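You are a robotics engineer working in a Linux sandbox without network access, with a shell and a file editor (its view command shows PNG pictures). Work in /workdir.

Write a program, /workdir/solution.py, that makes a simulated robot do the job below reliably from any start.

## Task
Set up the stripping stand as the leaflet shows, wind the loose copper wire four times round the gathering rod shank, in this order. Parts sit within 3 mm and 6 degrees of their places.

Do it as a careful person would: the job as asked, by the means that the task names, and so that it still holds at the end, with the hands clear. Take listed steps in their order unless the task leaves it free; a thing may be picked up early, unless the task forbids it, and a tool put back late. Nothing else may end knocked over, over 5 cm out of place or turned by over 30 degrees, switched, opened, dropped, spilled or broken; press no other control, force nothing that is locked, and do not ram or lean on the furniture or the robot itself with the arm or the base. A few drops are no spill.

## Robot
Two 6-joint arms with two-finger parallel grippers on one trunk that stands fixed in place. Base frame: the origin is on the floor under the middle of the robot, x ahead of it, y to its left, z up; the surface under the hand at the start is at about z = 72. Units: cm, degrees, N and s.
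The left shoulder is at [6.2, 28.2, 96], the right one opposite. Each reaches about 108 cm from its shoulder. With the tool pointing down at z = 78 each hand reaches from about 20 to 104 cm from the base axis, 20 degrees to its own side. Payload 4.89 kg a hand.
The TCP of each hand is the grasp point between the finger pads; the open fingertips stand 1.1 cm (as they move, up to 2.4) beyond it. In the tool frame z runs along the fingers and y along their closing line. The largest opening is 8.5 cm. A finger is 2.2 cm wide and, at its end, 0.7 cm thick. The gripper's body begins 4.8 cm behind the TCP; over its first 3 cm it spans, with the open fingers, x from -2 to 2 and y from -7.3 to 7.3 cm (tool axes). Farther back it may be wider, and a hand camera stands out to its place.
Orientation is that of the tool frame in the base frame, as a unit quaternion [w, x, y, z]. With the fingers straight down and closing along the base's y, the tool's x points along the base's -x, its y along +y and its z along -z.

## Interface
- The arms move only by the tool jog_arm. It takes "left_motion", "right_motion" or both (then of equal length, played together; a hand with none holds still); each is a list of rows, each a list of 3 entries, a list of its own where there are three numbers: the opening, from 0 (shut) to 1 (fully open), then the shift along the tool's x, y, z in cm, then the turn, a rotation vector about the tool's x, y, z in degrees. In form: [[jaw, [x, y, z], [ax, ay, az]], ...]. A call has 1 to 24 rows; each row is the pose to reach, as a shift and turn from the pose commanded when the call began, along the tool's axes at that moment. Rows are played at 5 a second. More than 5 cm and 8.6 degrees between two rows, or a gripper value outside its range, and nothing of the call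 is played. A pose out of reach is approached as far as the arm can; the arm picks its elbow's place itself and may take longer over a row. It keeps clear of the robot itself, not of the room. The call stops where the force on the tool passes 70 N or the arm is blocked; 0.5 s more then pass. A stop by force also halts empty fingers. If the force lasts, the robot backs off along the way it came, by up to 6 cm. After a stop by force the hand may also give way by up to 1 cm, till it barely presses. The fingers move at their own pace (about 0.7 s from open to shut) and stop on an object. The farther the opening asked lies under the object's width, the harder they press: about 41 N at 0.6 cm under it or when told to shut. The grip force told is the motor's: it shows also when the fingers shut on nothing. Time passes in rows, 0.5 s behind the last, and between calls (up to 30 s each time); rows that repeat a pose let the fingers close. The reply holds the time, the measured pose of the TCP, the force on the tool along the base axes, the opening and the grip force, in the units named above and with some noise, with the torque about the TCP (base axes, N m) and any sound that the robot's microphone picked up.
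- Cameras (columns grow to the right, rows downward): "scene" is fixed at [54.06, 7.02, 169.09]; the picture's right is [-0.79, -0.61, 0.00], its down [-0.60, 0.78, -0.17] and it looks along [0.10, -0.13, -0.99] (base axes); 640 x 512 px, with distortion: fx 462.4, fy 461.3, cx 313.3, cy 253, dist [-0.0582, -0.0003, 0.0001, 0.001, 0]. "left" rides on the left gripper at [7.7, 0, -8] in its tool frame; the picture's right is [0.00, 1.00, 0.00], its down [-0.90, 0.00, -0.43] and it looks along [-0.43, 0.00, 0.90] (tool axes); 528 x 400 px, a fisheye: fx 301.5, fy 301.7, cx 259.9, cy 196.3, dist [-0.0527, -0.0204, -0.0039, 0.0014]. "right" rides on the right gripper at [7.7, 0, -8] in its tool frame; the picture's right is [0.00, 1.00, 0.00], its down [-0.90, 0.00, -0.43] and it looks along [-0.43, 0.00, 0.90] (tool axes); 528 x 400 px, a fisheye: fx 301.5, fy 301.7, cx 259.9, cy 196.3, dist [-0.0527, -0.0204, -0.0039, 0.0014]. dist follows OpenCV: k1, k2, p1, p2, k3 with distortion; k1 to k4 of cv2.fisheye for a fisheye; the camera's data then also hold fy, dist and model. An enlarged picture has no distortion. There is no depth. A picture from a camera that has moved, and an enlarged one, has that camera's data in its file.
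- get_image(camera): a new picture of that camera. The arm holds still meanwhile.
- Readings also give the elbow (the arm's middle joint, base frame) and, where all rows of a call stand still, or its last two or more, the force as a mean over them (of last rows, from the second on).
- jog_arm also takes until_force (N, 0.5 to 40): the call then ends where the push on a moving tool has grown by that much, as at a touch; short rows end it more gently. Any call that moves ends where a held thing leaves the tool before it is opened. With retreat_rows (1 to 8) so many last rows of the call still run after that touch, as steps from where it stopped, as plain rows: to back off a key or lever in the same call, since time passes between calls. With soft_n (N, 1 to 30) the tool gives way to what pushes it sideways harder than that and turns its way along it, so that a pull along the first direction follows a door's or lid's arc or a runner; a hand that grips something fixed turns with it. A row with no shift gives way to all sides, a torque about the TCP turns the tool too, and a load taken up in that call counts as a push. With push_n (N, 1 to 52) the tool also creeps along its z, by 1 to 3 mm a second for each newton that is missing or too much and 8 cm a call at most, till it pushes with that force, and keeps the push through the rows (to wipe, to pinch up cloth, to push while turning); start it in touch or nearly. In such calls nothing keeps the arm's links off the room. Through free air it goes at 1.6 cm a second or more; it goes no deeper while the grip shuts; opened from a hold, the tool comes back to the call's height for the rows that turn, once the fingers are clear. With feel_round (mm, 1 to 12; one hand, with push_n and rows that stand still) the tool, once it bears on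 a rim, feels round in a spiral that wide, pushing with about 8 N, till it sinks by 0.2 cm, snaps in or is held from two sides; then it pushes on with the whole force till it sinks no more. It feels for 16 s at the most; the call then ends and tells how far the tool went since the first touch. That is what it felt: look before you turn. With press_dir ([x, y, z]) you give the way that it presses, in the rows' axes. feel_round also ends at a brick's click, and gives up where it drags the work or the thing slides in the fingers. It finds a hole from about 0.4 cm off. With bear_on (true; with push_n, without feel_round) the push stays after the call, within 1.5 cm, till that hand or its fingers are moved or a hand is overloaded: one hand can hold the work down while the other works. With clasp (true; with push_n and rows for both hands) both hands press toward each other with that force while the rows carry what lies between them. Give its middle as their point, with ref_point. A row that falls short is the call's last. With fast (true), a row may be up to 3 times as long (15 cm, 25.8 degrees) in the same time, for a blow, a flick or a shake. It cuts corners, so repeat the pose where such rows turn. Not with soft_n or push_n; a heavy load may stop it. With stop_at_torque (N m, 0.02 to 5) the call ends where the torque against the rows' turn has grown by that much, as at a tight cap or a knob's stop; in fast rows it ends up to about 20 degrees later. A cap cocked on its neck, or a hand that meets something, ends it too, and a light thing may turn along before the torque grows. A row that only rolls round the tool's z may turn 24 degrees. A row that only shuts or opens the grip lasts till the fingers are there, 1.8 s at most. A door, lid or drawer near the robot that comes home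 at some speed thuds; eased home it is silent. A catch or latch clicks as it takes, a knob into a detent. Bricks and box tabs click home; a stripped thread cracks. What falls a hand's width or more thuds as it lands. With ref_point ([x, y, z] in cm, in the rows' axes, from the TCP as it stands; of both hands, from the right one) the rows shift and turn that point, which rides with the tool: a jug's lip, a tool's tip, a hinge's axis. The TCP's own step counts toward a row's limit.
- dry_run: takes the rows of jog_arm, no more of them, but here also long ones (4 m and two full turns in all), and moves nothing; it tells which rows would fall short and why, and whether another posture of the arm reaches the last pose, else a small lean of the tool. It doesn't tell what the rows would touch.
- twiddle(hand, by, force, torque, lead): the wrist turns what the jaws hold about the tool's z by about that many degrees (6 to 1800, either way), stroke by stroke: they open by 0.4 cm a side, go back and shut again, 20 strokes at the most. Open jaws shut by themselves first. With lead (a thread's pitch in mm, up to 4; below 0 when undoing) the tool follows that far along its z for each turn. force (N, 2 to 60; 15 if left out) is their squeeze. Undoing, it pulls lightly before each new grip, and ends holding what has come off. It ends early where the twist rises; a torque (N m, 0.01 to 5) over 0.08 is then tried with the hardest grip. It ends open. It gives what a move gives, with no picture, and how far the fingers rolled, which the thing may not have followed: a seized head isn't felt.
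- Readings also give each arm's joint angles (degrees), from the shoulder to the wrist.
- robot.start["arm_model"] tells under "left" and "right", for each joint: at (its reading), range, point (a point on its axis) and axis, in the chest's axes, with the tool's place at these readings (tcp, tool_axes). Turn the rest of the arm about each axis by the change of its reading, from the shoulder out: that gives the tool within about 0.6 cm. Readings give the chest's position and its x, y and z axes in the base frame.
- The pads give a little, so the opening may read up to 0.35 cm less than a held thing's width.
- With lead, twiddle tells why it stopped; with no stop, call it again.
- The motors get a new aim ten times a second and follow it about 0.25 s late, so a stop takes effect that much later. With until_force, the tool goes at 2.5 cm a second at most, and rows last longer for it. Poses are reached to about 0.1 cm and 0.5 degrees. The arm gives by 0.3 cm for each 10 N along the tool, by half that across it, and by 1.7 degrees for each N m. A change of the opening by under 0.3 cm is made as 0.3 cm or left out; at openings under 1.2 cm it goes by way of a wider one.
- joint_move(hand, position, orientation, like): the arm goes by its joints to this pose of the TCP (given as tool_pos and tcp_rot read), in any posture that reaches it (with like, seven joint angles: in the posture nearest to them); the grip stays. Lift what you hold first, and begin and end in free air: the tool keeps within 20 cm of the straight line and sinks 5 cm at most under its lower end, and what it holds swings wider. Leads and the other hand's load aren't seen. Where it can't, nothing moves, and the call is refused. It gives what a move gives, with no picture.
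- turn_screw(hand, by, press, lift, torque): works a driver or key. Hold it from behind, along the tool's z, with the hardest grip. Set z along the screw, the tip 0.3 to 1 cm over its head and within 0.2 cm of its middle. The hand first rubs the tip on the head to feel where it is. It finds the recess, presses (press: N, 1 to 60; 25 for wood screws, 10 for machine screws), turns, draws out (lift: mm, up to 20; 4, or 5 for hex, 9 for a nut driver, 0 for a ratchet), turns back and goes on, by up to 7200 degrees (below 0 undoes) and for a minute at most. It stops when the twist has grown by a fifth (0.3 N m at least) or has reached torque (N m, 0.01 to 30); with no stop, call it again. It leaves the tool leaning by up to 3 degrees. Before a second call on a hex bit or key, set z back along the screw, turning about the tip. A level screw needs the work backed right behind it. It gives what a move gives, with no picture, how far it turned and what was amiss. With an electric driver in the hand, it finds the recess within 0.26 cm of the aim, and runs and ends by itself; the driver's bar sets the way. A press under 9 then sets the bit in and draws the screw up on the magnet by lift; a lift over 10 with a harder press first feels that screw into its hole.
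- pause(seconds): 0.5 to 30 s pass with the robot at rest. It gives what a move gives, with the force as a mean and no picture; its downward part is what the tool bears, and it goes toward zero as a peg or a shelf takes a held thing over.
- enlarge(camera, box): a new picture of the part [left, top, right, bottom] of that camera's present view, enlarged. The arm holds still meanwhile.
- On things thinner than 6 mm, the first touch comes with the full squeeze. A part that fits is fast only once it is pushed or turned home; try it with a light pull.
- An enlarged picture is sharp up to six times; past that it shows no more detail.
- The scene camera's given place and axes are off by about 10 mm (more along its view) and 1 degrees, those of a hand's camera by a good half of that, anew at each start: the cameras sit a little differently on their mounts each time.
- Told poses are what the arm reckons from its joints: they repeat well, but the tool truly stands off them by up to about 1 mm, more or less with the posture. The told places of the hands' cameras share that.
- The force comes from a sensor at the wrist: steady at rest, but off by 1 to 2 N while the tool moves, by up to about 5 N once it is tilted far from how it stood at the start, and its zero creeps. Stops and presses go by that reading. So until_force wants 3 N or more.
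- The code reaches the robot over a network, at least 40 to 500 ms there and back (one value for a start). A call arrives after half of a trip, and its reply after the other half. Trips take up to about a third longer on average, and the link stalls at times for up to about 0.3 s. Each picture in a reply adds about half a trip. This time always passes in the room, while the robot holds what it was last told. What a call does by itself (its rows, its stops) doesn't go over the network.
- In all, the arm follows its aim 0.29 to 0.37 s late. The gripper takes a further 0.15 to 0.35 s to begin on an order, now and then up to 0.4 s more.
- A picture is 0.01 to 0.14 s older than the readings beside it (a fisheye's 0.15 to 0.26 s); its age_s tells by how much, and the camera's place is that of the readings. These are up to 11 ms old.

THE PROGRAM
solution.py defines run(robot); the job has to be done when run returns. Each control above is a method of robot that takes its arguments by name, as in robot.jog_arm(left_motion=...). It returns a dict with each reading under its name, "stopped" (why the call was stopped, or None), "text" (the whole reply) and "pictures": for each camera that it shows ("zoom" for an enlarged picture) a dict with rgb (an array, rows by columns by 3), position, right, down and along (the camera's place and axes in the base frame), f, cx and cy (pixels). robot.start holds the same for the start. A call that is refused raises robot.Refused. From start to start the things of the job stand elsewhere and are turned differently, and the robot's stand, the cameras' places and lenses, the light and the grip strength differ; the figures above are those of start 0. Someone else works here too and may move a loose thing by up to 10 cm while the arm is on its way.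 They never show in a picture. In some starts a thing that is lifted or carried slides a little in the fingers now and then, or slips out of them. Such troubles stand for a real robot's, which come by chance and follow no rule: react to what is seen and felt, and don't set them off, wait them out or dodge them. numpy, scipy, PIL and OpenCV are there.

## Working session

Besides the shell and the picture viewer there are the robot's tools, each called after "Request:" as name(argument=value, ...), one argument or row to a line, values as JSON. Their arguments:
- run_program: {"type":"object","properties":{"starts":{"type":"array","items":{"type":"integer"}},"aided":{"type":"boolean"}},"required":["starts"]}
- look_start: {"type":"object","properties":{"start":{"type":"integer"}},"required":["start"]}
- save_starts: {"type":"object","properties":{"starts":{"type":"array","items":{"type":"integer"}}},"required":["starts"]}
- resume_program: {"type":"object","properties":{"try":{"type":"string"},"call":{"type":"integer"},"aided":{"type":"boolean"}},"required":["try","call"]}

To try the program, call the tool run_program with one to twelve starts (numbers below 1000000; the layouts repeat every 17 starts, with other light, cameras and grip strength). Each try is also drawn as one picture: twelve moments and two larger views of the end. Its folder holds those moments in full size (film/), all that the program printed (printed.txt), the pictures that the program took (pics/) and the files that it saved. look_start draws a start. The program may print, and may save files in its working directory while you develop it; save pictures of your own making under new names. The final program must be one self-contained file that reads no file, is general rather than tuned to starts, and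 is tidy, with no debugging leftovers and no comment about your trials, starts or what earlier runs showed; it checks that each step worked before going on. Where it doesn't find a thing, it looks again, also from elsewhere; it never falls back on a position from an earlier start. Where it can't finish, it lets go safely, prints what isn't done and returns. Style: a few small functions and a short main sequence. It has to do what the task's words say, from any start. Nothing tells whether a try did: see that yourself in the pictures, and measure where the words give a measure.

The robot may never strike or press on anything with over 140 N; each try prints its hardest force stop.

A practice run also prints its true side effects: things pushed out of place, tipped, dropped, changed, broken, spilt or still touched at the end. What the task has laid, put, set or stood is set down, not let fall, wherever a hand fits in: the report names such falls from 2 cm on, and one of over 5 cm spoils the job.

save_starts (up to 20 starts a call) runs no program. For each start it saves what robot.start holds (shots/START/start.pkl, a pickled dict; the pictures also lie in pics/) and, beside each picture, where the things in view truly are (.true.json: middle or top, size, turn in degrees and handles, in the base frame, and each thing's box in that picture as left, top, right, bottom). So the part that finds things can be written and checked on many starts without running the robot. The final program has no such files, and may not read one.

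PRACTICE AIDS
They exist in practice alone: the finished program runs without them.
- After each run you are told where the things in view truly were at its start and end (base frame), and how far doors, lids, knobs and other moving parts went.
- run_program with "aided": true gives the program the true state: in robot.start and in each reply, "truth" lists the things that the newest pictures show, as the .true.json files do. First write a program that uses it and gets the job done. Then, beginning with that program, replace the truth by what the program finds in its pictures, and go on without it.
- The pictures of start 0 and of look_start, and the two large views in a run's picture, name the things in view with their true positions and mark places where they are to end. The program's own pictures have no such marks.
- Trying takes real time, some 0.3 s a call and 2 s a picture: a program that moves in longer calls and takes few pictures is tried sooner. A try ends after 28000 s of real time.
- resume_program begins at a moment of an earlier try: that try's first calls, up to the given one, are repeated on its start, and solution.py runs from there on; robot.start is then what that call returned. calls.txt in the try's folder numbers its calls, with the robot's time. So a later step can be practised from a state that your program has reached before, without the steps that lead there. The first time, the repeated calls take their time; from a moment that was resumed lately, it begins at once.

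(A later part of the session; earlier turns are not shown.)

```bash
cd /workdir && cat build.sh && cat src/p1.py src/p2.py
```

```text
#!/bin/sh
# build.sh [extra files...]: main.py from the parts, solution.py with the harness
cd /workdir; cat src/p[1-9].py > main.py; cp main.py core.py; cat main.py "$@" > solution.py; python3 -c "import ast;ast.parse(open('solution.py').read())"; wc -l main.py
"""Sets up the stripping stand and winds the armature's loose wire round the gathering rod.

Lengths are in cm and angles in degrees. A pose is a 4x4 matrix, in the base frame unless
said otherwise. A thing's own frame lies in its middle, with z along its upright or its axle.
"""
import functools

import cv2
import numpy as np
from numpy.linalg import inv, norm
from scipy.optimize import least_squares
from scipy.spatial.transform import Rotation

TABLE = 72.0
X, Y, Z = np.eye(3)
RANDOM = np.random.default_rng(0)


class Trouble(Exception):
    """A step did not work out."""


# ---------------------------------------------------------------- geometry

def pose(place=(0, 0, 0), turn=(0, 0, 0)):
    """The pose, or the poses, with this place and this rotation vector."""
    place, turn = np.broadcast_arrays(np.asarray(place, float), np.asarray(turn, float))
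    frame = np.zeros(place.shape[:-1] + (4, 4))
    axes = Rotation.from_rotvec(np.radians(turn).reshape(-1, 3)).as_matrix()
    frame[..., :3, :3] = axes.reshape(place.shape + (3,))
    frame[..., :3, 3], frame[..., 3, 3] = place, 1
    return frame


def turned(axis, angle):
    return pose(turn=np.multiply.outer(angle, axis))


def raised(frame, height):
    return pose(np.multiply.outer(height, Z)) @ frame


def place_of(frame):
    return frame[..., :3, 3]


def turn_of(frame):
    return Rotation.from_matrix(frame[..., :3, :3]).as_rotvec(degrees=True)


def transform(frame, points):
    return points @ frame[..., :3, :3].swapaxes(-1, -2) + frame[..., None, :3, 3]


def unit(vectors):
    return vectors / (norm(vectors, axis=-1, keepdims=True) + 1e-9)


def heading(angle):
    return np.stack([np.cos(np.radians(angle)), np.sin(np.radians(angle)), 0 * angle], -1)


def bearing(vectors):
    return np.degrees(np.arctan2(vectors[..., 1], vectors[..., 0]))


def wrapped(angle):
    return (angle + 180) % 360 - 180


def grid(*ticks):
    return np.stack(np.meshgrid(*ticks, indexing="ij"), -1).reshape(-1, len(ticks))


def filled(frame, half, step=1.0):
    """Points that fill a box."""
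    return transform(frame, grid(*[np.linspace(-h, h, int(2 * h / step) + 2) for h in half]))


def clearance(points, boxes):
    """How far the points stay from the nearest of the boxes, each a pose and half sizes."""
    gaps = [np.abs(transform(inv(frame), points)) - half for frame, half in boxes]
    return min((norm(np.maximum(g, 0), axis=-1) + np.minimum(g.max(-1), 0)).min() for g in gaps)


# ---------------------------------------------------------------- the things

class Kind:
    """A sort of thing: its size, samples of its outline, and how it shows in a picture.

    tint weighs the step in log colour across the outline, and any_tint the step's size.
    rests lists the heights, tilts and rolls at which it may stand or lie, the usual one first.
    A round thing has a profile of (z, radius). marks are pairs of points that differ by a tint.
    """

    def __init__(self, name, half, tint, rests, profile=None, marks=(), any_tint=0.0):
        self.name, self.half, self.rests = name, np.array(half), rests
        self.tint, self.any_tint, self.marks = np.array(tint), any_tint, np.array(marks)
        core = self.half if profile is None else [profile[0][1]] * 2 + [half[2]]
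        edges = []
        for axis, size in zip((X, Y, Z), core):
            if axis[2] and profile is not None:
                edges += [[*axis, *axis * z, 0, 0, 0, radius] for z, radius in profile]
            else:
                spread = np.linspace(-0.75, 0.75, int(np.clip(1.7 * size, 2, 7))) * size
                edges += [[*axis, *axis * at, *core, 0] for at in spread]
        edges = np.concatenate([edges, np.multiply(edges, [-1] * 3 + [1] * 7)])
        self.axis, self.base, self.core, self.radius = np.split(edges, [3, 6, 9], axis=1)


BRIGHT, RED, GREEN, YELLOW = (0.5, 0.5, 0.5), (2.5, 0, -2.5), (-3.5, 3.5, 0), (1, 3, -4)
BOARD = Kind("board", (8, 11, 1.4), RED, [(1.4, 0, 0)],
             marks=[[(x, y + 2, 1.4), (x, y, 1.4), BRIGHT]
                    for x, y in ((3.5, 5.85), (3.5, -5.85), (-5, 1))])
FORK_BLOCK = Kind("fork block", (5, 3, 1.1), YELLOW, [(1.1, 0, 0)])
ROD_BLOCK = Kind("rod block", (3.5, 3.5, 1.4), YELLOW, [(1.4, 0, 0)])
FORK = Kind("fork", (1.3, 0.4, 4.2), GREEN,
            [(5.2, 0, 0), (4.2, 0, 0), (0.4, 90, 90), (3.2, 90, 90), (1.3, 90, 0), (4.1, 90, 0),
             (2.0, 70, 90), (2.0, 110, 90)],
            marks=[[(x, 0, z), (0, 0, z), GREEN] for x in (-1, 1) for z in (3.0, 3.7)])
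ROD = Kind("rod", (0.5, 0.5, 7.75), (-2, -0.5, 0.5),
           [(8.55, 0, 0), (0.5, 90, 0), (3.3, 90, 0), (2.2, 77, 0)],
           profile=[(z, 0.5) for z in np.linspace(-7.2, 7.2, 13)])
ARMATURE = Kind("armature", (1.8, 1.8, 7.75), (-0.1, -0.3, -0.3),
                [(1.8, 90, 0), (4.6, 90, 0), (7.6, 90, 0), (3.4, 75, 0), (3.4, 105, 0)],
                profile=[(-7.4, 0.35), (-6.9, 0.35), (-6.2, 0.4), (-5.4, 0.6), (-4.7, 0.75),
                         (-4.1, 1.25), (-3.6, 1.6), (-2.8, 1.8), (-1.5, 1.7), (0.3, 1.7),
                         (1.7, 1.8), (2.7, 1.6), (3.2, 1.35), (4.2, 1.2), (5.0, 1.2), (5.6, 1.2),
                         (6.2, 0.55), (6.7, 0.55), (7.4, 0.35)],
                marks=[[-0.6 * Z, 4.7 * Z, RED], [-5.1 * Z, 5.1 * Z, BRIGHT], [-5.1 * Z, -3.7 * Z, BRIGHT]],
                any_tint=0.8)

# Places in the board's frame; its x points from the rod's hole toward the forks.
SCREWS = grid((-6.5, 6.5), (-9.5, 9.5), (1.48,))
FORK_SEATS = pose([(3.5, 5.85, 3.6), (3.5, -5.85, 3.6)])
ROD_SEAT = pose((-5, 1, 7.15))
ARMATURE_SEAT = pose((3.5, 0.55, 6.2), 90 * X) @ turned(Z, -90)


# ---------------------------------------------------------------- seeing

class View:
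    """An enlarged picture, with the camera's told pose and the correction of that pose."""

    def __init__(self, picture, camera, mount):
        self.camera, self.mount = camera, mount
        self.rgb = picture["rgb"].astype(np.float32)
        self.colour = np.log(cv2.GaussianBlur(self.rgb, (0, 0), 0.8) + 6)
        self.focal, self.centre = picture["f"], np.array([picture["cx"], picture["cy"]])
        self.told = pose(picture["position"])
        self.told[:3, :3] = np.column_stack([picture[k] for k in ("right", "down", "along")])

    @property
    def frame(self):
        return self.told @ self.mount

    def pixels(self, points, frame=None):
        local = transform(inv(self.frame if frame is None else frame), points)
        return self.focal * local[..., :2] / np.maximum(local[..., 2:], 0.1) + self.centre

    def sample(self, points, image=None):
        """The image's values where the points show, and NaN outside of the picture."""
        image = self.colour if image is None else image
        where = self.pixels(points.reshape(-1, 3)).astype(np.float32)
        rows = np.resize(where, (len(where) // 1000 + 1, 1000, 2))
        values = cv2.remap(image, rows, None, cv2.INTER_LINEAR, borderValue=[np.nan] * 4)
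        return values.reshape(-1, image.shape[2])[:len(where)].reshape(points.shape[:-1] + (-1,))


def match(kind, poses, view, depth, span=(-99, 99)):
    """How well the outline at each pose shows in the view, up to 1; span limits the z used."""
    def step(inner, outer):
        return np.nan_to_num(view.sample(transform(poses, inner)) - view.sample(transform(poses, outer)))

    eye = transform(inv(poses), place_of(view.frame)[None])
    depth = max(depth, 1.5 * norm(eye[0]) / view.focal)
    across = np.cross(kind.axis, unit(kind.base - eye))
    side = unit(across)
    edge = kind.base + kind.core * np.sign(side) + kind.radius * side
    steps = step(edge - min(depth, 0.7 * kind.half.min()) * side, edge + depth * side)
    contrast = np.tanh(steps @ kind.tint + kind.any_tint * norm(steps, axis=-1))
    weight = norm(across, axis=-1) * (span[0] < edge[..., 2]) * (edge[..., 2] < span[1])
    score = (contrast * weight).sum(1) / weight.sum(1)
    if len(kind.marks) and span[1] > kind.half[2]:
        one, other, tint = kind.marks.swapaxes(0, 1)
        return 0.8 * score + 0.2 * np.tanh((step(one, other) * tint).sum(-1)).mean(1)
    return score


def refine(kind, guess, views, spread, about=None, span=(-99, 99)):
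    """The best matching pose near a guess, and its match in each view.

    spread gives the doubt in the guess: shifts and turns along the axes of the pose about.
    """
    about = pose(place_of(guess)) if about is None else about
    mean, scatter = np.zeros(6), np.eye(6)
    for depth in np.geomspace(0.4, 0.08, 26):
        tries = RANDOM.multivariate_normal(mean, scatter, 600 if depth > 0.3 else 160)
        poses = about @ pose(*np.split(tries * spread, 2, axis=1)) @ inv(about) @ guess
        scores = np.array([match(kind, poses, view, depth, span) for view in views])
        best = np.argsort(0.004 * (tries ** 2).sum(1) - scores.mean(0))[:24]
        offsets = tries[best] - mean
        mean, scatter = tries[best].mean(0), 0.25 * scatter + 0.75 * offsets.T @ offsets / len(best)
    found = about @ pose(*np.split(mean * spread, 2)) @ inv(about) @ guess
    return found, np.array([match(kind, found[None], view, 0.15, span)[0] for view in views])


def candidates(kind, views, rest, spots):
    """The best two poses, with their matches, of a thing that rests in this way on the spots."""
    height, tilt, roll = rest
    spots = spots + (TABLE + height) * Z
    cues = [(view.sample(spots) - np.median(view.colour[::8, ::8], (0, 1))) @ kind.tint for view in views]
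    cue = np.nansum(np.tanh(cues), 0) / np.maximum(np.isfinite(cues).sum(0), 2)
    spots = RANDOM.choice(spots[cue >= min(0.5 * cue.max(), cue.max())], 4000)
    poses = pose(spots, np.outer(RANDOM.uniform(0, 360, len(spots)), Z))
    poses = poses @ turned(Y, tilt) @ turned(Z, roll)
    scores = np.mean([match(kind, poses, view, 0.3 * kind.half.min() + 0.3) for view in views], 0)
    return [(scores[i], poses[i]) for i in np.argsort(-scores)[:2]]


def search(kind, views, middle=(74, 0), radius=56, hints=(), taken=()):
    """The best matching pose of a thing in an area, away from the taken poses, and its match."""
    def free(places):
        return np.all([norm(places[..., :2] - frame[:2, 3], axis=-1) > 2.5 for frame in taken], 0)

    def worth(fit):
        usual = abs(fit[0][2, 3] - TABLE - kind.rests[0][0]) < 0.6
        return fit[1] + 0.1 * usual - (not free(place_of(fit[0])))

    spots = grid(*[at + np.arange(-radius, radius, 0.4) for at in middle[:2]], [0])
    spots = spots[(spots[:, 0] > 35) & (spots[:, 0] < 110) & free(spots)]
    rough = [found for rest in kind.rests for found in candidates(kind, views, rest, spots)]
    guesses = [guess for _, guess in rough[:1] + sorted(rough[1:], key=lambda found: -found[0])[:3]]
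    guesses += [guesses[1] @ turned(Z if kind is BOARD else X, 180), *hints]
    spread = (0.8, 0.8, 0.01, 0.1, 0.1, 6) if len(kind.rests) == 1 else (0.6, 0.6, 0.15, 3, 3, 8)
    fits = [refine(kind, guess, views, np.array(spread)) for guess in guesses]
    return max(((found, np.sort(scores)[-3:].mean()) for found, scores in fits), key=worth)


def find_screws(view, board, doubt):
    """The board's screws that show within doubt of their places, as (number, pixel) pairs."""
    ticks = np.arange(-doubt - 0.9, doubt + 0.9, 0.04)
    radius = norm(grid(*[np.arange(-22, 23) * 0.04] * 2), axis=1).reshape(45, 45)
    head, ring = radius < 0.35, (radius > 0.6) & (radius < 0.88)
    found = []
    for number, screw in enumerate(SCREWS):
        points = transform(board, screw + grid(ticks, ticks, [0])).reshape(len(ticks), -1, 3)
        colour = view.sample(points)
        brown = np.nan_to_num(colour[..., 0] - colour[..., 2])
        response = cv2.matchTemplate(brown, np.float32(ring / ring.sum() - head / head.sum()),
                                     cv2.TM_CCORR)
        row, column = np.unravel_index(response.argmax(), response.shape)
        patch, depth = np.s_[row:row + 45, column:column + 45], response.max()
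        if depth > 0.2 and brown[patch][ring].std() < 0.15 * depth:
            weight = np.clip((brown[patch][ring].mean() - brown[patch]) / depth - 0.25, 0, 0.4)
            weight *= radius < 0.6
            middle = np.tensordot(weight, points[patch], 2) / weight.sum()
            found.append((number, view.pixels(middle[None])[0]))
    return found


def screw_errors(view, found, board, mount):
    seen = view.pixels(transform(board, SCREWS), view.told @ mount)
    return [error / 0.4 for number, pixel in found for error in seen[number] - pixel]


def calibrate(views, board):
    """The board's pose and both hand cameras' mounts, from the screws in these views."""
    def unpack(x):
        mounts = {"left": pose(x[3:6], x[6:9]), "right": pose(x[9:12], x[12:15])}
        return board @ pose((x[0], x[1], 0), x[2] * Z), mounts

    def errors(x):
        moved, mounts = unpack(x)
        misses = [screw_errors(view, found, moved, mounts[view.camera]) for view, found in sights]
        return np.concatenate(misses + [x[:3] / 2, x[3:] / 0.6])

    for doubt in (1.2, 0.3):
        sights = [(view, find_screws(view, board, doubt)) for view in views]
        fit = least_squares(errors, np.zeros(15), loss="soft_l1", f_scale=2)
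        board, mounts = unpack(fit.x)
        for view in views:
            view.mount = mounts[view.camera]
    if sum(len(found) for _, found in sights) < 2.5 * len(views) or np.median(abs(fit.fun)) > 2:
        raise Trouble("the board's screws were not seen well")
    return board, mounts


def register(view, board):
    """Corrects the view's pose a little, so that the screws in it show at their places."""
    def errors(x):
        return np.r_[screw_errors(view, found, board, view.mount @ pose(x[:3], x[3:])), x / 0.1]

    found = find_screws(view, board, 0.3)
    x = least_squares(errors, np.zeros(6), loss="soft_l1", f_scale=2).x
    view.mount = view.mount @ pose(x[:3], x[3:])
    return view
```

```bash
cd /workdir && cat src/p3.py src/p4.py src/p9.py
```

```text
# ---------------------------------------------------------------- the hands

DOWN = np.diag([-1.0, 1.0, -1.0, 1.0])
CAMERA = pose((7.7, 0, -8)) @ turned(Y, -25.46) @ turned(Z, 90)
TABLE_BOX = (pose((70, 0, TABLE - 20)), (90, 150, 20))
SLACK = 1.8  # how much wider than a part the fingers open for it


def tool(place, yaw=0.0, lean=(0, 0, 0)):
    """A tool that points down, is turned by yaw and then leans by a rotation vector."""
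    return pose(place, lean) @ turned(Z, yaw) @ DOWN


def fingertip(opening):
    """How far the fingertips stand beyond the TCP."""
    return 2.4 - 1.3 * (opening / 8.5) ** 2.6


def hand_boxes(frame, opening):
    tip, pad = fingertip(opening), opening / 2
    parts = [((0, 0, -6.3), (2, 3.75, 1.5)), ((0, 0, -11.5), (3.6, 3.75, 3.7)),
             ((0, 0, -21), (4.8, 4.8, 6)), ((8.2, 0, -9.6), (2, 1.8, 2.2)), ((5, 0, -12), (2.5, 1, 1))]
    for side in (-1, 1):
        parts += [((0, side * (pad + 0.4), tip - 1), (1.1, 0.4, 1)),
                  ((0, side * (pad + 0.7), tip - 3), (1.1, 0.7, 1)),
                  ((0, side * (pad + 1.2), tip - 5), (1.7, 1.2, 1)),
                  ((0, side * (pad / 2 + 3.7), tip - 7.6), (1.7, 1.5, 1.6))]
    return [(frame @ pose(middle), half) for middle, half in parts]


@functools.cache
def hand_points(opening):
    return np.concatenate([filled(frame, half, 0.5 * min(half) + 0.5)
                           for frame, half in hand_boxes(pose(), opening)])


class Hand:
    """One arm with its gripper and camera."""

    def __init__(self, robot, name, readings):
        self.robot, self.name, self.readings = robot, name, readings
        self.side = 1 if name == "left" else -1
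        self.shoulder = np.array([6, 42 * self.side, 96])
        self.jaw, self.mount = self.opening, pose()

    @property
    def pose(self):
        frame = pose(self.readings[self.name + "_tool_pos"])
        frame[:3, :3] = Rotation.from_quat(np.roll(self.readings[self.name + "_tcp_rot"], -1)).as_matrix()
        return frame

    @property
    def opening(self):
        return self.readings[self.name + "_opening"]

    def posture(self, frame):
        """The arm's stretch, the swing and the roll of its wrist, and the tool's yaw and lean."""
        along = frame[..., :3, 2]
        wrist = place_of(frame) - 24.23 * along - self.shoulder
        offset = np.arcsin(12.75 / np.maximum(norm(wrist[..., :2], axis=-1), 13))
        azimuth = bearing(wrist) + self.side * np.degrees(offset)
        ahead, beside = heading(azimuth), heading(azimuth + 90)
        forearm = wrist - 10 * unit(np.cross(along, beside))
        lean = unit(np.cross(along, Z)) * np.degrees(np.arccos(np.clip(-along[..., 2:], -1, 1)))
        roll = wrapped(bearing(-(pose(turn=-lean) @ frame)[..., :3, 0]) - azimuth)
        stretch = np.hypot((forearm * ahead).sum(-1), forearm[..., 2])
        return stretch, (along * beside).sum(-1), roll, azimuth + roll, lean

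    def effort(self, frame):
        """How awkward a pose is for this arm; endless where it is out of reach."""
        stretch, swing, roll, _, lean = self.posture(frame)
        lean, across = norm(lean, axis=-1), np.maximum(-self.side * frame[..., 1, 3], 0)
        within = (stretch > 28) & (stretch < 79.7) & (abs(swing) < 0.87) & (abs(roll) < 158) & (lean < 64)
        return np.where(within, (lean / 20) ** 2 + (roll / 110) ** 2 + (across / 18) ** 2, np.inf)

    def within_reach(self, frame, pivot=0.0):
        """The pose, leaning outward about a point on the tool's z as far as the reach needs."""
        point = pose(place_of(frame) + pivot * frame[:3, 2])
        axis = unit(np.cross(place_of(frame) - self.shoulder, Z))
        for angle in range(45):
            leaning = point @ turned(axis, angle) @ inv(point) @ frame
            if self.posture(leaning)[0] < 80.2:
                break
        return leaning

    def between(self, start, end, step=4.0):
        """Poses on a straight way, along which the wrist stays within its range."""
        (*_, yaw0, lean0), (*_, yaw1, lean1) = self.posture(start), self.posture(end)
        count = max(norm(place_of(end - start)) / step, (abs(yaw1 - yaw0) + norm(lean1 - lean0)) / 6.5)
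        ends = np.r_[place_of(start), yaw0, lean0], np.r_[place_of(end), yaw1, lean1]
        return [self.within_reach(tool(at[:3], at[3], at[4:]))
                for at in np.linspace(*ends, int(count) + 2)[1:]]

    def play(self, poses, **options):
        """Moves through the poses; tells whether the arm stopped on the way."""
        while len(poses):
            shifts = inv(self.pose) @ np.array(poses[:22])
            rows = [[min(self.jaw / 8.5, 1), place_of(s).tolist(), turn_of(s).tolist()] for s in shifts]
            try:
                self.readings.update(self.robot.jog_arm(**{self.name + "_motion": rows}, **options))
            except self.robot.Refused as refusal:
                raise Trouble(f"the {self.name} arm did not get there ({refusal})")
            if self.readings["stopped"]:
                return True
            poses = poses[22:]
        return False

    def move(self, *stations, step=4.0):
        """Moves through free air by way of the stations, and comes to rest."""
        ends = (self.pose,) + stations
        way = [at for leg in zip(ends, stations) for at in self.between(*leg, step)]
        if self.play(way + way[-1:]) or norm(place_of(self.pose - way[-1])) > 1.5:
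            raise Trouble(f"the {self.name} arm was stopped on its way")

    def feel_to(self, goal, force, step=0.3):
        """Moves gently until something is touched; tells how far short of the goal it ended."""
        self.play(self.between(self.pose, goal, step), until_force=force)
        return norm(place_of(self.pose - goal))

    def grip(self, opening):
        self.jaw = opening
        self.play([self.pose])
        return self.opening

    def travel(self, goal, boxes, load=np.zeros((0, 3)), floor=0.0, step=4.0, jaw=None):
        """Goes up, across and down to the goal, as low as the boxes and the floor allow."""
        self.jaw = jaw or self.jaw
        start, body = self.pose, np.concatenate([hand_points(self.jaw), load])
        lowest = max(start[2, 3], goal[2, 3], floor)
        for height in np.arange(lowest, lowest + 30, 2):
            top = [self.within_reach(raised(end, height - end[2, 3])) for end in (start, goal)]
            if all(clearance(transform(at, body), boxes) > 2 for at in self.between(*top)):
                return self.move(*top, goal, step=step)
        raise Trouble(f"the {self.name} hand has no free way")

    def look(self, target, size):
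        """An enlarged picture that shows size cm to all sides of the target."""
        local = transform(inv(self.pose @ CAMERA), np.array([target]))[0]
        pixel = (260, 196) + 301 * unit(local[:2]) * np.arccos(unit(local)[2])
        reach = np.clip(301 * np.arctan(size / norm(local)), 30, 196)
        pixel = np.clip(pixel, reach, (527 - reach, 399 - reach))
        box = [int(edge) for edge in np.r_[pixel - reach, pixel + reach]]
        picture = self.robot.enlarge(camera=self.name, box=box)["pictures"]["zoom"]
        return View(picture, self.name, self.mount)

    def vantage(self, target, azimuth, pitch, distance, boxes):
        """A free pose from which the camera sees the target from about this direction."""
        options, body = grid(range(-90, 91, 15), (0, 8, 16, 24), range(0, 25, 3)), hand_points(8.5)
        for turn, steeper, farther in sorted(options, key=lambda o: abs(o) @ (0.5, 0.6, 1)):
            frame = tool(target, azimuth + turn + 180) @ turned(Y, pitch + steeper - 72)
            back = (distance + farther) * (CAMERA @ turned(X, 7.5))[:3, 2]
            frame = frame @ pose(-place_of(CAMERA) - back)
            sight = np.linspace(target, place_of(frame @ CAMERA), 30)[7:]
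            if (self.effort(frame) < np.inf and clearance(transform(frame, body), boxes) > 3
                    and clearance(sight, boxes) > 0.5):
                return frame
        raise Trouble(f"the {self.name} camera has no free place to look from")


# ---------------------------------------------------------------- the bench

class Thing:
    """A thing on the bench. A part also has a seat, and the way into it from where it hovers."""

    def __init__(self, kind, frame=None, seat=None, way=None):
        self.kind, self.pose, self.seat, self.way, self.seated = kind, frame, seat, way, False


class Bench:
    """The two hands, and what is known of the things in front of them."""

    def __init__(self, robot):
        readings = dict(robot.start)
        self.hands = [Hand(robot, name, readings) for name in ("left", "right")]
        self.board, self.blocks, self.parts, self.surveys = None, [], [], 0

    def other(self, hand):
        return self.hands[hand is self.hands[0]]

    def boxes(self, but=None):
        if not self.blocks:
            return [(pose((80, 0, TABLE)), (40, 60, 17))]
        things = [Thing(BOARD, self.board), *self.blocks, *self.parts]
        return [TABLE_BOX] + [(thing.pose, thing.kind.half) for thing in things
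                              if thing is not but and thing.pose is not None]

    def park(self, *hands):
        for hand in hands or self.hands:
            home = tool((50, 36 * hand.side, 104), -20 * hand.side)
            if norm(place_of(hand.pose - home)) > 1:
                hand.travel(home, self.boxes())

    def views(self, hand, target, size, directions, distance=28):
        """Pictures of the target from each (azimuth, pitch), as mirrored to this hand's side."""
        self.park(self.other(hand))
        views = []
        for azimuth, pitch in directions:
            hand.travel(hand.vantage(target, azimuth * hand.side, pitch, distance, self.boxes()),
                        self.boxes(), jaw=8.5)
            views.append(hand.look(target, size))
        return views

    def overview(self):
        """Wide pictures of the whole table, from other places each time."""
        self.surveys += 1
        shift = 20 * np.sin(2.0 * (self.surveys - 1))
        return [view for hand in self.hands for y, direction in ((20, (140, 62)), (-2, (175, 70)))
                for view in self.views(hand, np.array([80 - abs(shift) / 2, y * hand.side, 74]), 32,
                                       [np.add(direction, (shift, 0))], 52)]


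def find_board(bench):
    """Finds the board, measures it and the cameras' mounts by its screws, and lists the parts."""
    wide = bench.overview()
    board, score = search(BOARD, wide)
    if score < 0.3:
        raise Trouble("the board was not found")
    close = [view for hand in bench.hands[::-1]
             for view in bench.views(hand, place_of(board), 15, [(230, 66), (160, 52), (90, 62)], 30)]
    board, mounts = calibrate(close, board)
    twins = board @ turned(Z, [0, 180])
    bench.board = board = twins[np.argmax(sum(match(BOARD, twins, view, 0.2) for view in close))]
    for eye in bench.hands:
        eye.mount = mounts[eye.name]
    for view in wide:
        view.mount = mounts[view.camera]
    bench.parts = [Thing(FORK, None, board @ seat, -4 * Z) for seat in FORK_SEATS]
    bench.parts += [Thing(ROD, None, board @ ROD_SEAT, -4 * Z),
                    Thing(ARMATURE, None, board @ ARMATURE_SEAT, -board[:3, :3] @ (0, 0.45, 4.4))]
    survey(bench, wide)


def survey(bench, views):
    """Notes where the blocks and the parts that are not yet seated are."""
    bench.blocks = [Thing(kind, search(kind, views)[0]) for kind in (FORK_BLOCK, ROD_BLOCK)]
    hints = {FORK: bench.blocks[0].pose @ pose([(2.5, 0, 4.1), (-2.5, 0, 4.1)], 90 * Z),
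             ROD: [bench.blocks[1].pose @ pose(7.15 * Z)], ARMATURE: []}
    taken = [part for part in bench.parts if part.seated]
    for part in bench.parts:
        if not part.seated:
            found, score = search(part.kind, views, hints=hints[part.kind],
                                  taken=[other.pose for other in taken if other.kind is part.kind])
            part.pose = found if score > 0.25 else None
            taken += [part] if score > 0.25 else []


def locate(bench, part):
    """Measures a loose part from close by."""
    if part.pose is None:
        raise Trouble(f"the {part.kind.name} was not found")
    target = place_of(part.pose)
    hand = bench.hands[int(target[1] < bench.board[1, 3])]
    views = bench.views(hand, target, 13, [(115, 55), (200, 58)])
    taken = [other.pose for other in bench.parts
             if other.kind is part.kind and other is not part and other.pose is not None]
    found, score = search(part.kind, views, target, 4, [part.pose], taken)
    if score < 0.4:
        raise Trouble(f"the {part.kind.name} is not where it was seen")
    part.pose = found


# ---------------------------------------------------------------- seating the parts

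def holds(kind, at):
    """Tool poses in a part's frame that grip it at this z, with their widths and shortfalls."""
    rolls = range(0, 360, 90 if kind is FORK else 15)
    tilts = range(60, 121, 6) if kind is ARMATURE else range(0, 61, 6)
    depths = (1.4,) if kind is ARMATURE else (1.6, 0.8, 0.3, 0, -0.2, -0.4, -0.6)
    end, roll, tilt, flip, depth = grid((0, 180)[:1 + (kind is ROD)], rolls, tilts, (0, 180), depths).T
    width = 2 * kind.half[(roll % 180 == 0).astype(int)]
    frames = turned(X, end) @ pose(at * Z) @ turned(Z, roll) @ turned(Y, tilt) @ DOWN @ turned(Z, flip)
    return frames @ raised(pose(), depth - fingertip(width)), width, depths[0] - depth


def twins(kind):
    """The turns after which a part fits its seat as well, and how unwelcome each is."""
    if kind is ARMATURE:
        rolls = np.arange(-60, 61, 4)
        return turned(Z, rolls), (rolls / 15) ** 2
    end, roll = grid((0, 180)[:1 + (kind is ROD)], range(0, 360, 180 if kind is FORK else 10)).T
    return turned(Z, roll) @ turned(X, end), 0 * roll


def fits(frame, width, boxes, margin):
    """Whether the hand, open or shut on this width, can come down to the pose."""
    wide = transform(raised(frame, [0, 2.5, 5]), hand_points(width + SLACK))
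    return clearance(wide, boxes) > margin and clearance(transform(frame, hand_points(width)), boxes) > margin


def placing(bench, hand, part, hold, width):
    """The easiest free tool pose that has the held part in its seat, and the effort it takes."""
    turns, price = twins(part.kind)
    frames = part.seat @ turns @ hold
    efforts = hand.effort(frames) + price
    for i in np.argsort(efforts)[:min(12, np.isfinite(efforts).sum())]:
        if fits(frames[i], width, bench.boxes(but=part), 0.4):
            return frames[i]
    return None


def plan(bench, part, at):
    """The hand, the hold and its width with which the part is most easily taken and seated."""
    frames, widths, shortfalls = holds(part.kind, at)
    turns, price = twins(part.kind)
    options = []
    for hand in bench.hands:
        picks = hand.effort(part.pose @ frames) + 3 * shortfalls
        for i in np.flatnonzero(np.isfinite(picks)):
            options.append((picks[i] + (hand.effort(part.seat @ turns @ frames[i]) + price).min(), i, hand))
    options = sorted((option for option in options if option[0] < np.inf), key=lambda option: option[0])
    for _, i, hand in options:
        if (fits(part.pose @ frames[i], widths[i], bench.boxes(but=part), 0.1)
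                and placing(bench, hand, part, frames[i], widths[i]) is not None):
            return hand, frames[i], widths[i]
    raise Trouble(f"no hand can take the {part.kind.name} where it is")


def post_watcher(bench, hand, part, busy):
    """Brings the other hand to where it sees the seat from across this hand's own view."""
    watcher, target = bench.other(hand), place_of(part.seat) + 2 * Z
    own = bearing(place_of(busy[0] @ CAMERA) - target)
    azimuth = min(own + 90, own - 90, key=lambda angle: abs(wrapped(angle - 125 * watcher.side)))
    boxes = bench.boxes(but=part) + [box for frame in busy for box in hand_boxes(frame, 5)]
    watcher.travel(watcher.vantage(target, azimuth, 40, 32, boxes), bench.boxes(), jaw=8.5)


def take(bench, hand, part, hold, width):
    """Looks once more from above the part, then grips it."""
    hand.travel(raised(part.pose @ hold, 7), bench.boxes(), jaw=8.5)
    view = hand.look(place_of(part.pose), 9)
    if refine(part.kind, part.pose, [view], np.array([0.1, 0.1, 0.05, 1, 1, 1]))[1][0] < 0.25:
        raise Trouble(f"the {part.kind.name} has been moved")
    hand.grip(width + SLACK)
    if hand.feel_to(part.pose @ hold, 8, 0.5) > 0.4:
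        raise Trouble(f"something is in the way of the {part.kind.name}")
    hand.grip(max(width - 1.2, 0))
    if abs(hand.opening - width + 0.1) > 0.45:
        hand.grip(width + SLACK)
        raise Trouble(f"the {part.kind.name} was missed")


def check_grip(hand, part, width):
    if hand.opening < width - 0.6:
        hand.jaw = width + SLACK
        raise Trouble(f"the {part.kind.name} slipped out of the fingers")


def measure_hold(bench, hand, part, hold):
    """The hold as it really is, from both cameras; the part may have slid or swung in the grip."""
    guess = hand.pose @ inv(hold)
    views = [register(eye.look(place_of(guess) - 2 * Z, 12), bench.board) for eye in bench.hands]
    free = hold[2, 3] - 3.2
    span = (-99, 99) if part.kind is ARMATURE else (-99, free) if hold[2, 3] > 0 else (free + 6.4, 99)
    found = [refine(part.kind, guess, views, np.array(spread), hand.pose, span)
             for spread in ((0.2, 0.1, 0.4, 1, 2, 1), (0.6, 0.15, 1.2, 1.5, 18, 2))]
    held, scores = max(found, key=lambda fit: fit[1].sum())
    if scores.mean() < 0.25:
        raise Trouble(f"the {part.kind.name} was not seen in the hand")
    return inv(held) @ hand.pose


def insert(bench, hand, part, hold, width):
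    """Carries the held part over its seat, lines it up by eye, and lowers it until it sits."""
    floor = TABLE + 22 if part.kind is ARMATURE else 0
    goal = placing(bench, hand, part, hold, width)
    hand.move(raised(hand.pose, 3), step=1)
    hand.travel(pose(-part.way) @ goal, bench.boxes(but=part),
                filled(inv(hold), part.kind.half), floor, step=2.5)
    for _ in range(7):
        check_grip(hand, part, width)
        hold, aimed = measure_hold(bench, hand, part, hold), goal
        goal = placing(bench, hand, part, hold, width)
        if goal is None:
            raise Trouble(f"the {part.kind.name} has swung too far in the grip")
        change = inv(aimed) @ goal
        hand.move(pose(-part.way) @ goal, step=1.5)
        if norm(place_of(change)) < 0.7 and norm(turn_of(change)) < 5:
            short = hand.feel_to(pose(0.15 * part.way) @ goal, 5)
            check_grip(hand, part, width)
            if short < 1.1:
                return
            hand.move(pose(-part.way) @ goal, step=1.5)
    raise Trouble(f"the {part.kind.name} did not go into its seat")


def release(hand, width):
    hand.grip(width + SLACK)
    hand.move(hand.within_reach(raised(hand.pose, 7)), step=2)


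def inspect(bench, parts):
    """Measures parts at their seats, and notes whether they sit there."""
    views = [register(view, bench.board) for hand in bench.hands
             for view in bench.views(hand, place_of(bench.board) + 4 * Z, 14, [(135, 50)], 32)]
    for part in parts:
        span = (-99, 99) if part.kind is ARMATURE else (2.2 - part.kind.half[2], 99)
        found, scores = refine(part.kind, part.seat, views, np.array([0.3, 0.3, 0.3, 3, 3, 3]), span=span)
        offset = place_of(found - part.seat)
        part.seated = scores.mean() > 0.3 and norm(offset[:2]) < 0.8 and abs(offset[2]) < 0.5
        part.pose = found if part.seated else part.pose


def seat(bench, part):
    """Takes a part from wherever it is and sets it into its seat."""
    locate(bench, part)
    hand, hold, width = plan(bench, part, {FORK: 1.5, ROD: 4.2, ARMATURE: 0}[part.kind])
    pick = part.pose @ hold
    post_watcher(bench, hand, part, [pose(-part.way) @ placing(bench, hand, part, hold, width), pick])
    take(bench, hand, part, hold, width)
    try:
        insert(bench, hand, part, hold, width)
    except Trouble:
        if hand.opening > width - 0.6:
            hand.travel(raised(pick, 8), bench.boxes(but=part), filled(inv(hold), part.kind.half + 2))
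            hand.feel_to(pick, 15)
        raise
    finally:
        release(hand, width)
    part.pose = part.seat
    inspect(bench, [part])
    if not part.seated:
        raise Trouble(f"the {part.kind.name} does not sit in its seat")


# ---------------------------------------------------------------- the job

def persist(bench, step, *arguments, tries=5):
    """Does a step; after a trouble, it looks over the table anew and tries again."""
    for attempt in range(tries):
        try:
            if attempt and bench.parts:
                survey(bench, bench.overview())
            return step(bench, *arguments)
        except Trouble as trouble:
            print(f"Trouble: {trouble}.")
    raise Trouble(f"gave up after {tries} tries")


def run(robot):
    bench = Bench(robot)
    persist(bench, find_board, tries=3)
    for part in bench.parts:
        persist(bench, seat, part)
    bench.park()
```

```bash
cd /workdir && cat harness.py devlib.py; ls runs
```

```text
# ======== dev harness (never in the final program)
import pickle, time, traceback
np.set_printoptions(precision=2, suppress=True, linewidth=200)
LOG = dict(n=0, truth={}, calls=0, t0=time.time(), fits=0)
def say(*a):
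    print(f"[{LOG['calls']}|{LOG['readings']['time_s']:.0f}]", *a, flush=True)
class Spy:
    def __init__(s, robot): s.robot = robot; s.start = robot.start; s.Refused = robot.Refused
    def __getattr__(s, name):
        def call(**k):
            r = getattr(s.robot, name)(**k); LOG['calls'] += 1
            if r.get('truth'): LOG['truth'] = r['truth']
            if 'pictures' in r and r['pictures']: LOG['pic_truth'] = r.get('truth')
            extra = [x for x in r['text'].split('\n') if any(w in x.lower() for w in ('sound', 'thud', 'click', 'fell short', 'falls short', 'reach'))]
            if name == 'jog_arm' and (extra or r['stopped'] and 'until_force' not in k): say('   !', (r['stopped'] or '')[:110], [x[:140] for x in extra])
            return r
        return call
_view = View.__init__
def view_init(self, picture, camera, mount):
    _view(self, picture, camera, mount); LOG['n'] += 1; self.n = LOG['n']; self.truth = LOG.get('pic_truth'); self.picture = {k: v for k, v in picture.items()}
View.__init__ = view_init
NAMES = {'fork': 'stand fork', 'rod': 'gathering rod', 'armature': 'scorched armature', 'fork block': 'slotted block', 'rod block': 'rod block'}
def versus(kind, T, views):
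    c = [t for v in views[::-1] for t in (v.truth or []) if t['name'] == NAMES.get(kind.name)]
    if not c: return ''
    t = min(c, key=lambda t: norm(place_of(T) - t['centre']))
    return f"err {place_of(T) - t['centre']} true yaw {t.get('yaw')} tilt {t.get('tilt')}"
def dump(tag, views, **k):
    LOG['fits'] += 1
    pickle.dump(dict(views=[(v.picture, v.camera, v.mount, v.truth) for v in views], **k), open(f"f{LOG['fits']:03d}_{tag}.pkl", 'wb'))
    return LOG['fits']
_search, _refine = search, refine
def search(kind, views, *a, **k):
    global refine
    refine = _refine
    T, s = _search(kind, views, *a, **k)
    refine = spy_refine
    n = dump('search', views, kind=kind.name, a=a, k=k, T=T) if len(kind.rests) > 1 else ''
    if len(kind.rests) > 1 and (a or LOG['calls'] > 45 or s < .45): say(f'search{n}', kind.name, f'{s:.2f}', place_of(T), 'z', T[:3, 2], versus(kind, T, views))
    return T, s
def spy_refine(kind, guess, views, spread, about=None, span=(-99, 99)):
    T, s = _refine(kind, guess, views, spread, about, span)
    n = dump('refine', views, kind=kind.name, guess=guess, spread=spread, about=about, span=span, T=T)
    say(f'  fit{n}', kind.name, s, 'moved', place_of(T - guess), turn_of(T @ inv(guess)).round(1), versus(kind, T, views))
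    return T, s
refine = spy_refine
_plan = plan
def plan(bench, part, at):
    t = time.time(); hand, hold, width = _plan(bench, part, at)
    a, b = hand.posture(part.pose @ hold), hand.posture(placing(bench, hand, part, hold, width))
    say('plan', hand.name, f'w {width} pick yaw {a[3]:.0f} lean {a[4]} place yaw {b[3]:.0f} lean {b[4]} {time.time() - t:.1f}s')
    return hand, hold, width
_feel = Hand.feel_to
def feel_to(self, goal, force, step=0.3):
    r = _feel(self, goal, force, step)
    say(f'  feel {self.name} short {r:.2f}', place_of(self.pose - goal), self.readings[self.name + '_wrist_force'], self.opening)
    return r
Hand.feel_to = feel_to
_bench = Bench.__init__
def bench_init(self, robot):
    _bench(self, robot); LOG['readings'] = self.hands[0].readings; LOG['bench'] = self
Bench.__init__ = bench_init
_persist = persist
def persist(bench, step, *a, **k):
    pickle.dump(dict(board=bench.board, mounts=[h.mount for h in bench.hands], blocks=[b.pose for b in bench.blocks], parts=[(p.pose, p.seat, p.way, p.seated) for p in bench.parts]), open(f"state_{LOG['calls']}.pkl", 'wb'))
    say('=====', step.__name__, *[x.kind.name for x in a if hasattr(x, 'kind')])
    return _persist(bench, step, *a, **k)
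_run = run
def run(robot):
    try:
        _run(Spy(robot))
    except Exception:
        print(traceback.format_exc()[-700:])
    say('end', f"real {time.time() - LOG['t0']:.0f}s", 'pictures', LOG['n'])
from core import *
import pickle,glob,time,json
def truth_of(start):
    tr=[]
    for f in glob.glob(f'shots/{start%17}/pics/*.true.json'):
        for t in json.load(open(f))['things']:
            if not any(t['name']==u['name'] and t.get('centre')==u.get('centre') for u in tr): tr.append(t)
    return tr
def draw(view,items,scale=1):
    im=np.clip(view.rgb[...,::-1],0,255).astype(np.uint8).copy()
    im=cv2.resize(im,None,fx=scale,fy=scale,interpolation=cv2.INTER_CUBIC)
    for kind,T in items:
        eye=transform(inv(T),place_of(view.frame)[None]); side=unit(np.cross(kind.axis,unit(kind.base-eye)))
        e=transform(T,kind.base+kind.core*np.sign(side)+kind.radius*side)
        for u,v in (view.pixels(e)+.5)*scale-.5:
            if abs(u)<5000 and abs(v)<5000: cv2.circle(im,(int(u*16),int(v*16)),20,(255,255,0),-1,cv2.LINE_AA,4)
    return im
def survey_data(d):
    keep,_=pickle.load(open(d+'/views.pkl','rb'))
    V=[(View(p,c,pose()),tag) for p,c,tag in keep]
    wide=[v for v,t in V if t=='wide']; cal=[v for v,t in V if t=='cal']
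    b,_=search(BOARD,wide); b,m=calibrate(cal,b)
    for v in wide: v.mount=m[v.camera]
    return wide,cal,b
002_start12
003_start12
004_start12
005_start12
006_start29
006_start46
007_start29
008_start29
009_start29
010_start29
011_start29
012_start17
012_start18
012_start19
012_start20
012_start21
012_start22
012_start23
012_start24
012_start25
013_start26
013_start27
013_start28
013_start30
013_start31
013_start32
013_start33
013_start63
014_start26
014_start27
014_start28
014_start30
014_start31
014_start32
014_start33
014_start63
015_start17
015_start21
015_start22
016_start18
016_start19
016_start20
016_start23
016_start24
016_start25
016_start26
016_start27
016_start28
016_start30
016_start32
016_start63
```

```bash
cd /workdir && ./build.sh harness.py
```

```text
743 main.py
```

Request:
run_program(
  starts=[17,21],
  aided=true,
)

```text
start 17: the program ran to its end; ended at 49 s after 22 calls; force stops 0; side effects: none; picture: runs/017_start17/film.png
truly, at the start (base frame, cm): stand fork middle [70.8, -25.5, 77.2], turned -56.0 degrees; stand fork middle [73.6, -29.6, 77.2], turned -56.0 degrees; gathering rod middle [86.5, 11.1, 80.5], turned -105.0 degrees; scorched armature middle [70.3, 22.6, 73.8], turned -63.0 degrees; loose copper wire middle [68.3, 22.3, 73.4]; gathering rod shank top [86.5, 11.1, 80.5], turned 180.0 degrees; slotted block middle [72.2, -27.6, 73.1], turned -56.0 degrees; rod block middle [86.5, 11.1, 73.4], turned -105.0 degrees
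truly, at the end (base frame, cm): stand fork middle [70.8, -25.5, 77.2], turned -56.0 degrees; stand fork middle [73.6, -29.6, 77.2], turned -56.0 degrees; gathering rod middle [86.5, 11.1, 80.5], turned -105.0 degrees; scorched armature middle [70.3, 22.6, 73.8], turned -63.0 degrees; loose copper wire middle [68.3, 22.3, 73.4]; gathering rod shank top [86.5, 11.1, 80.5], turned 180.0 degrees
[0|0] ===== find_board
Trouble: the left camera has no free place to look from.
Trouble: the right camera has no free place to look from.
Trouble: the right camera has no free place to look from.
Traceback (most recent call last):
  File "solution.py", line 816, in run
    _run(Spy(robot))
    ~~~~^^^^^^^^^^^^
  File "solution.py", line 740, in run
    persist(bench, find_board, tries=3)
    ~~~~~~~^^^^^^^^^^^^^^^^^^^^^^^^^^^^
  File "solution.py", line 812, in persist
    return _persist(bench, step, *a, **k)
  File "solution.py", line 735, in persist
    raise Trouble(f"gave up after {tries} tries")
<run_path>.Trouble: gave up after 3 tries

[22|49] end real 30s pictures 9

start 21: the program ran to its end; ended at 50 s after 22 calls; force stops 0; side effects: none; picture: runs/017_start21/film.png
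truly, at the start (base frame, cm): stand fork middle [88.3, -21.6, 77.2], turned -121.0 degrees; stand fork middle [85.7, -25.9, 77.2], turned -121.0 degrees; gathering rod middle [93.2, 23.4, 80.5], turned -78.0 degrees; scorched armature middle [74.2, 19.4, 73.8], turned -141.0 degrees; loose copper wire middle [73.5, 21.3, 73.4]; gathering rod shank top [93.2, 23.4, 80.5], turned -69.0 degrees; rod block middle [93.2, 23.4, 73.4], turned -78.0 degrees; slotted block middle [87.0, -23.7, 73.1], turned -121.0 degrees
truly, at the end (base frame, cm): stand fork middle [88.3, -21.6, 77.2], turned -121.0 degrees; stand fork middle [85.7, -25.9, 77.2], turned -121.0 degrees; gathering rod middle [93.2, 23.4, 80.5], turned -78.0 degrees; scorched armature middle [74.2, 19.4, 73.8], turned -141.0 degrees; loose copper wire middle [73.5, 21.3, 73.4]; gathering rod shank top [93.2, 23.4, 80.5], turned -69.0 degrees
[0|0] ===== find_board
Trouble: the left camera has no free place to look from.
Trouble: the right camera has no free place to look from.
Trouble: the right camera has no free place to look from.
Traceback (most recent call last):
  File "solution.py", line 816, in run
    _run(Spy(robot))
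    ~~~~^^^^^^^^^^^^
  File "solution.py", line 740, in run
    persist(bench, find_board, tries=3)
    ~~~~~~~^^^^^^^^^^^^^^^^^^^^^^^^^^^^
  File "solution.py", line 812, in persist
    return _persist(bench, step, *a, **k)
  File "solution.py", line 735, in persist
    raise Trouble(f"gave up after {tries} tries")
<run_path>.Trouble: gave up after 3 tries

[22|50] end real 30s pictures 9
```

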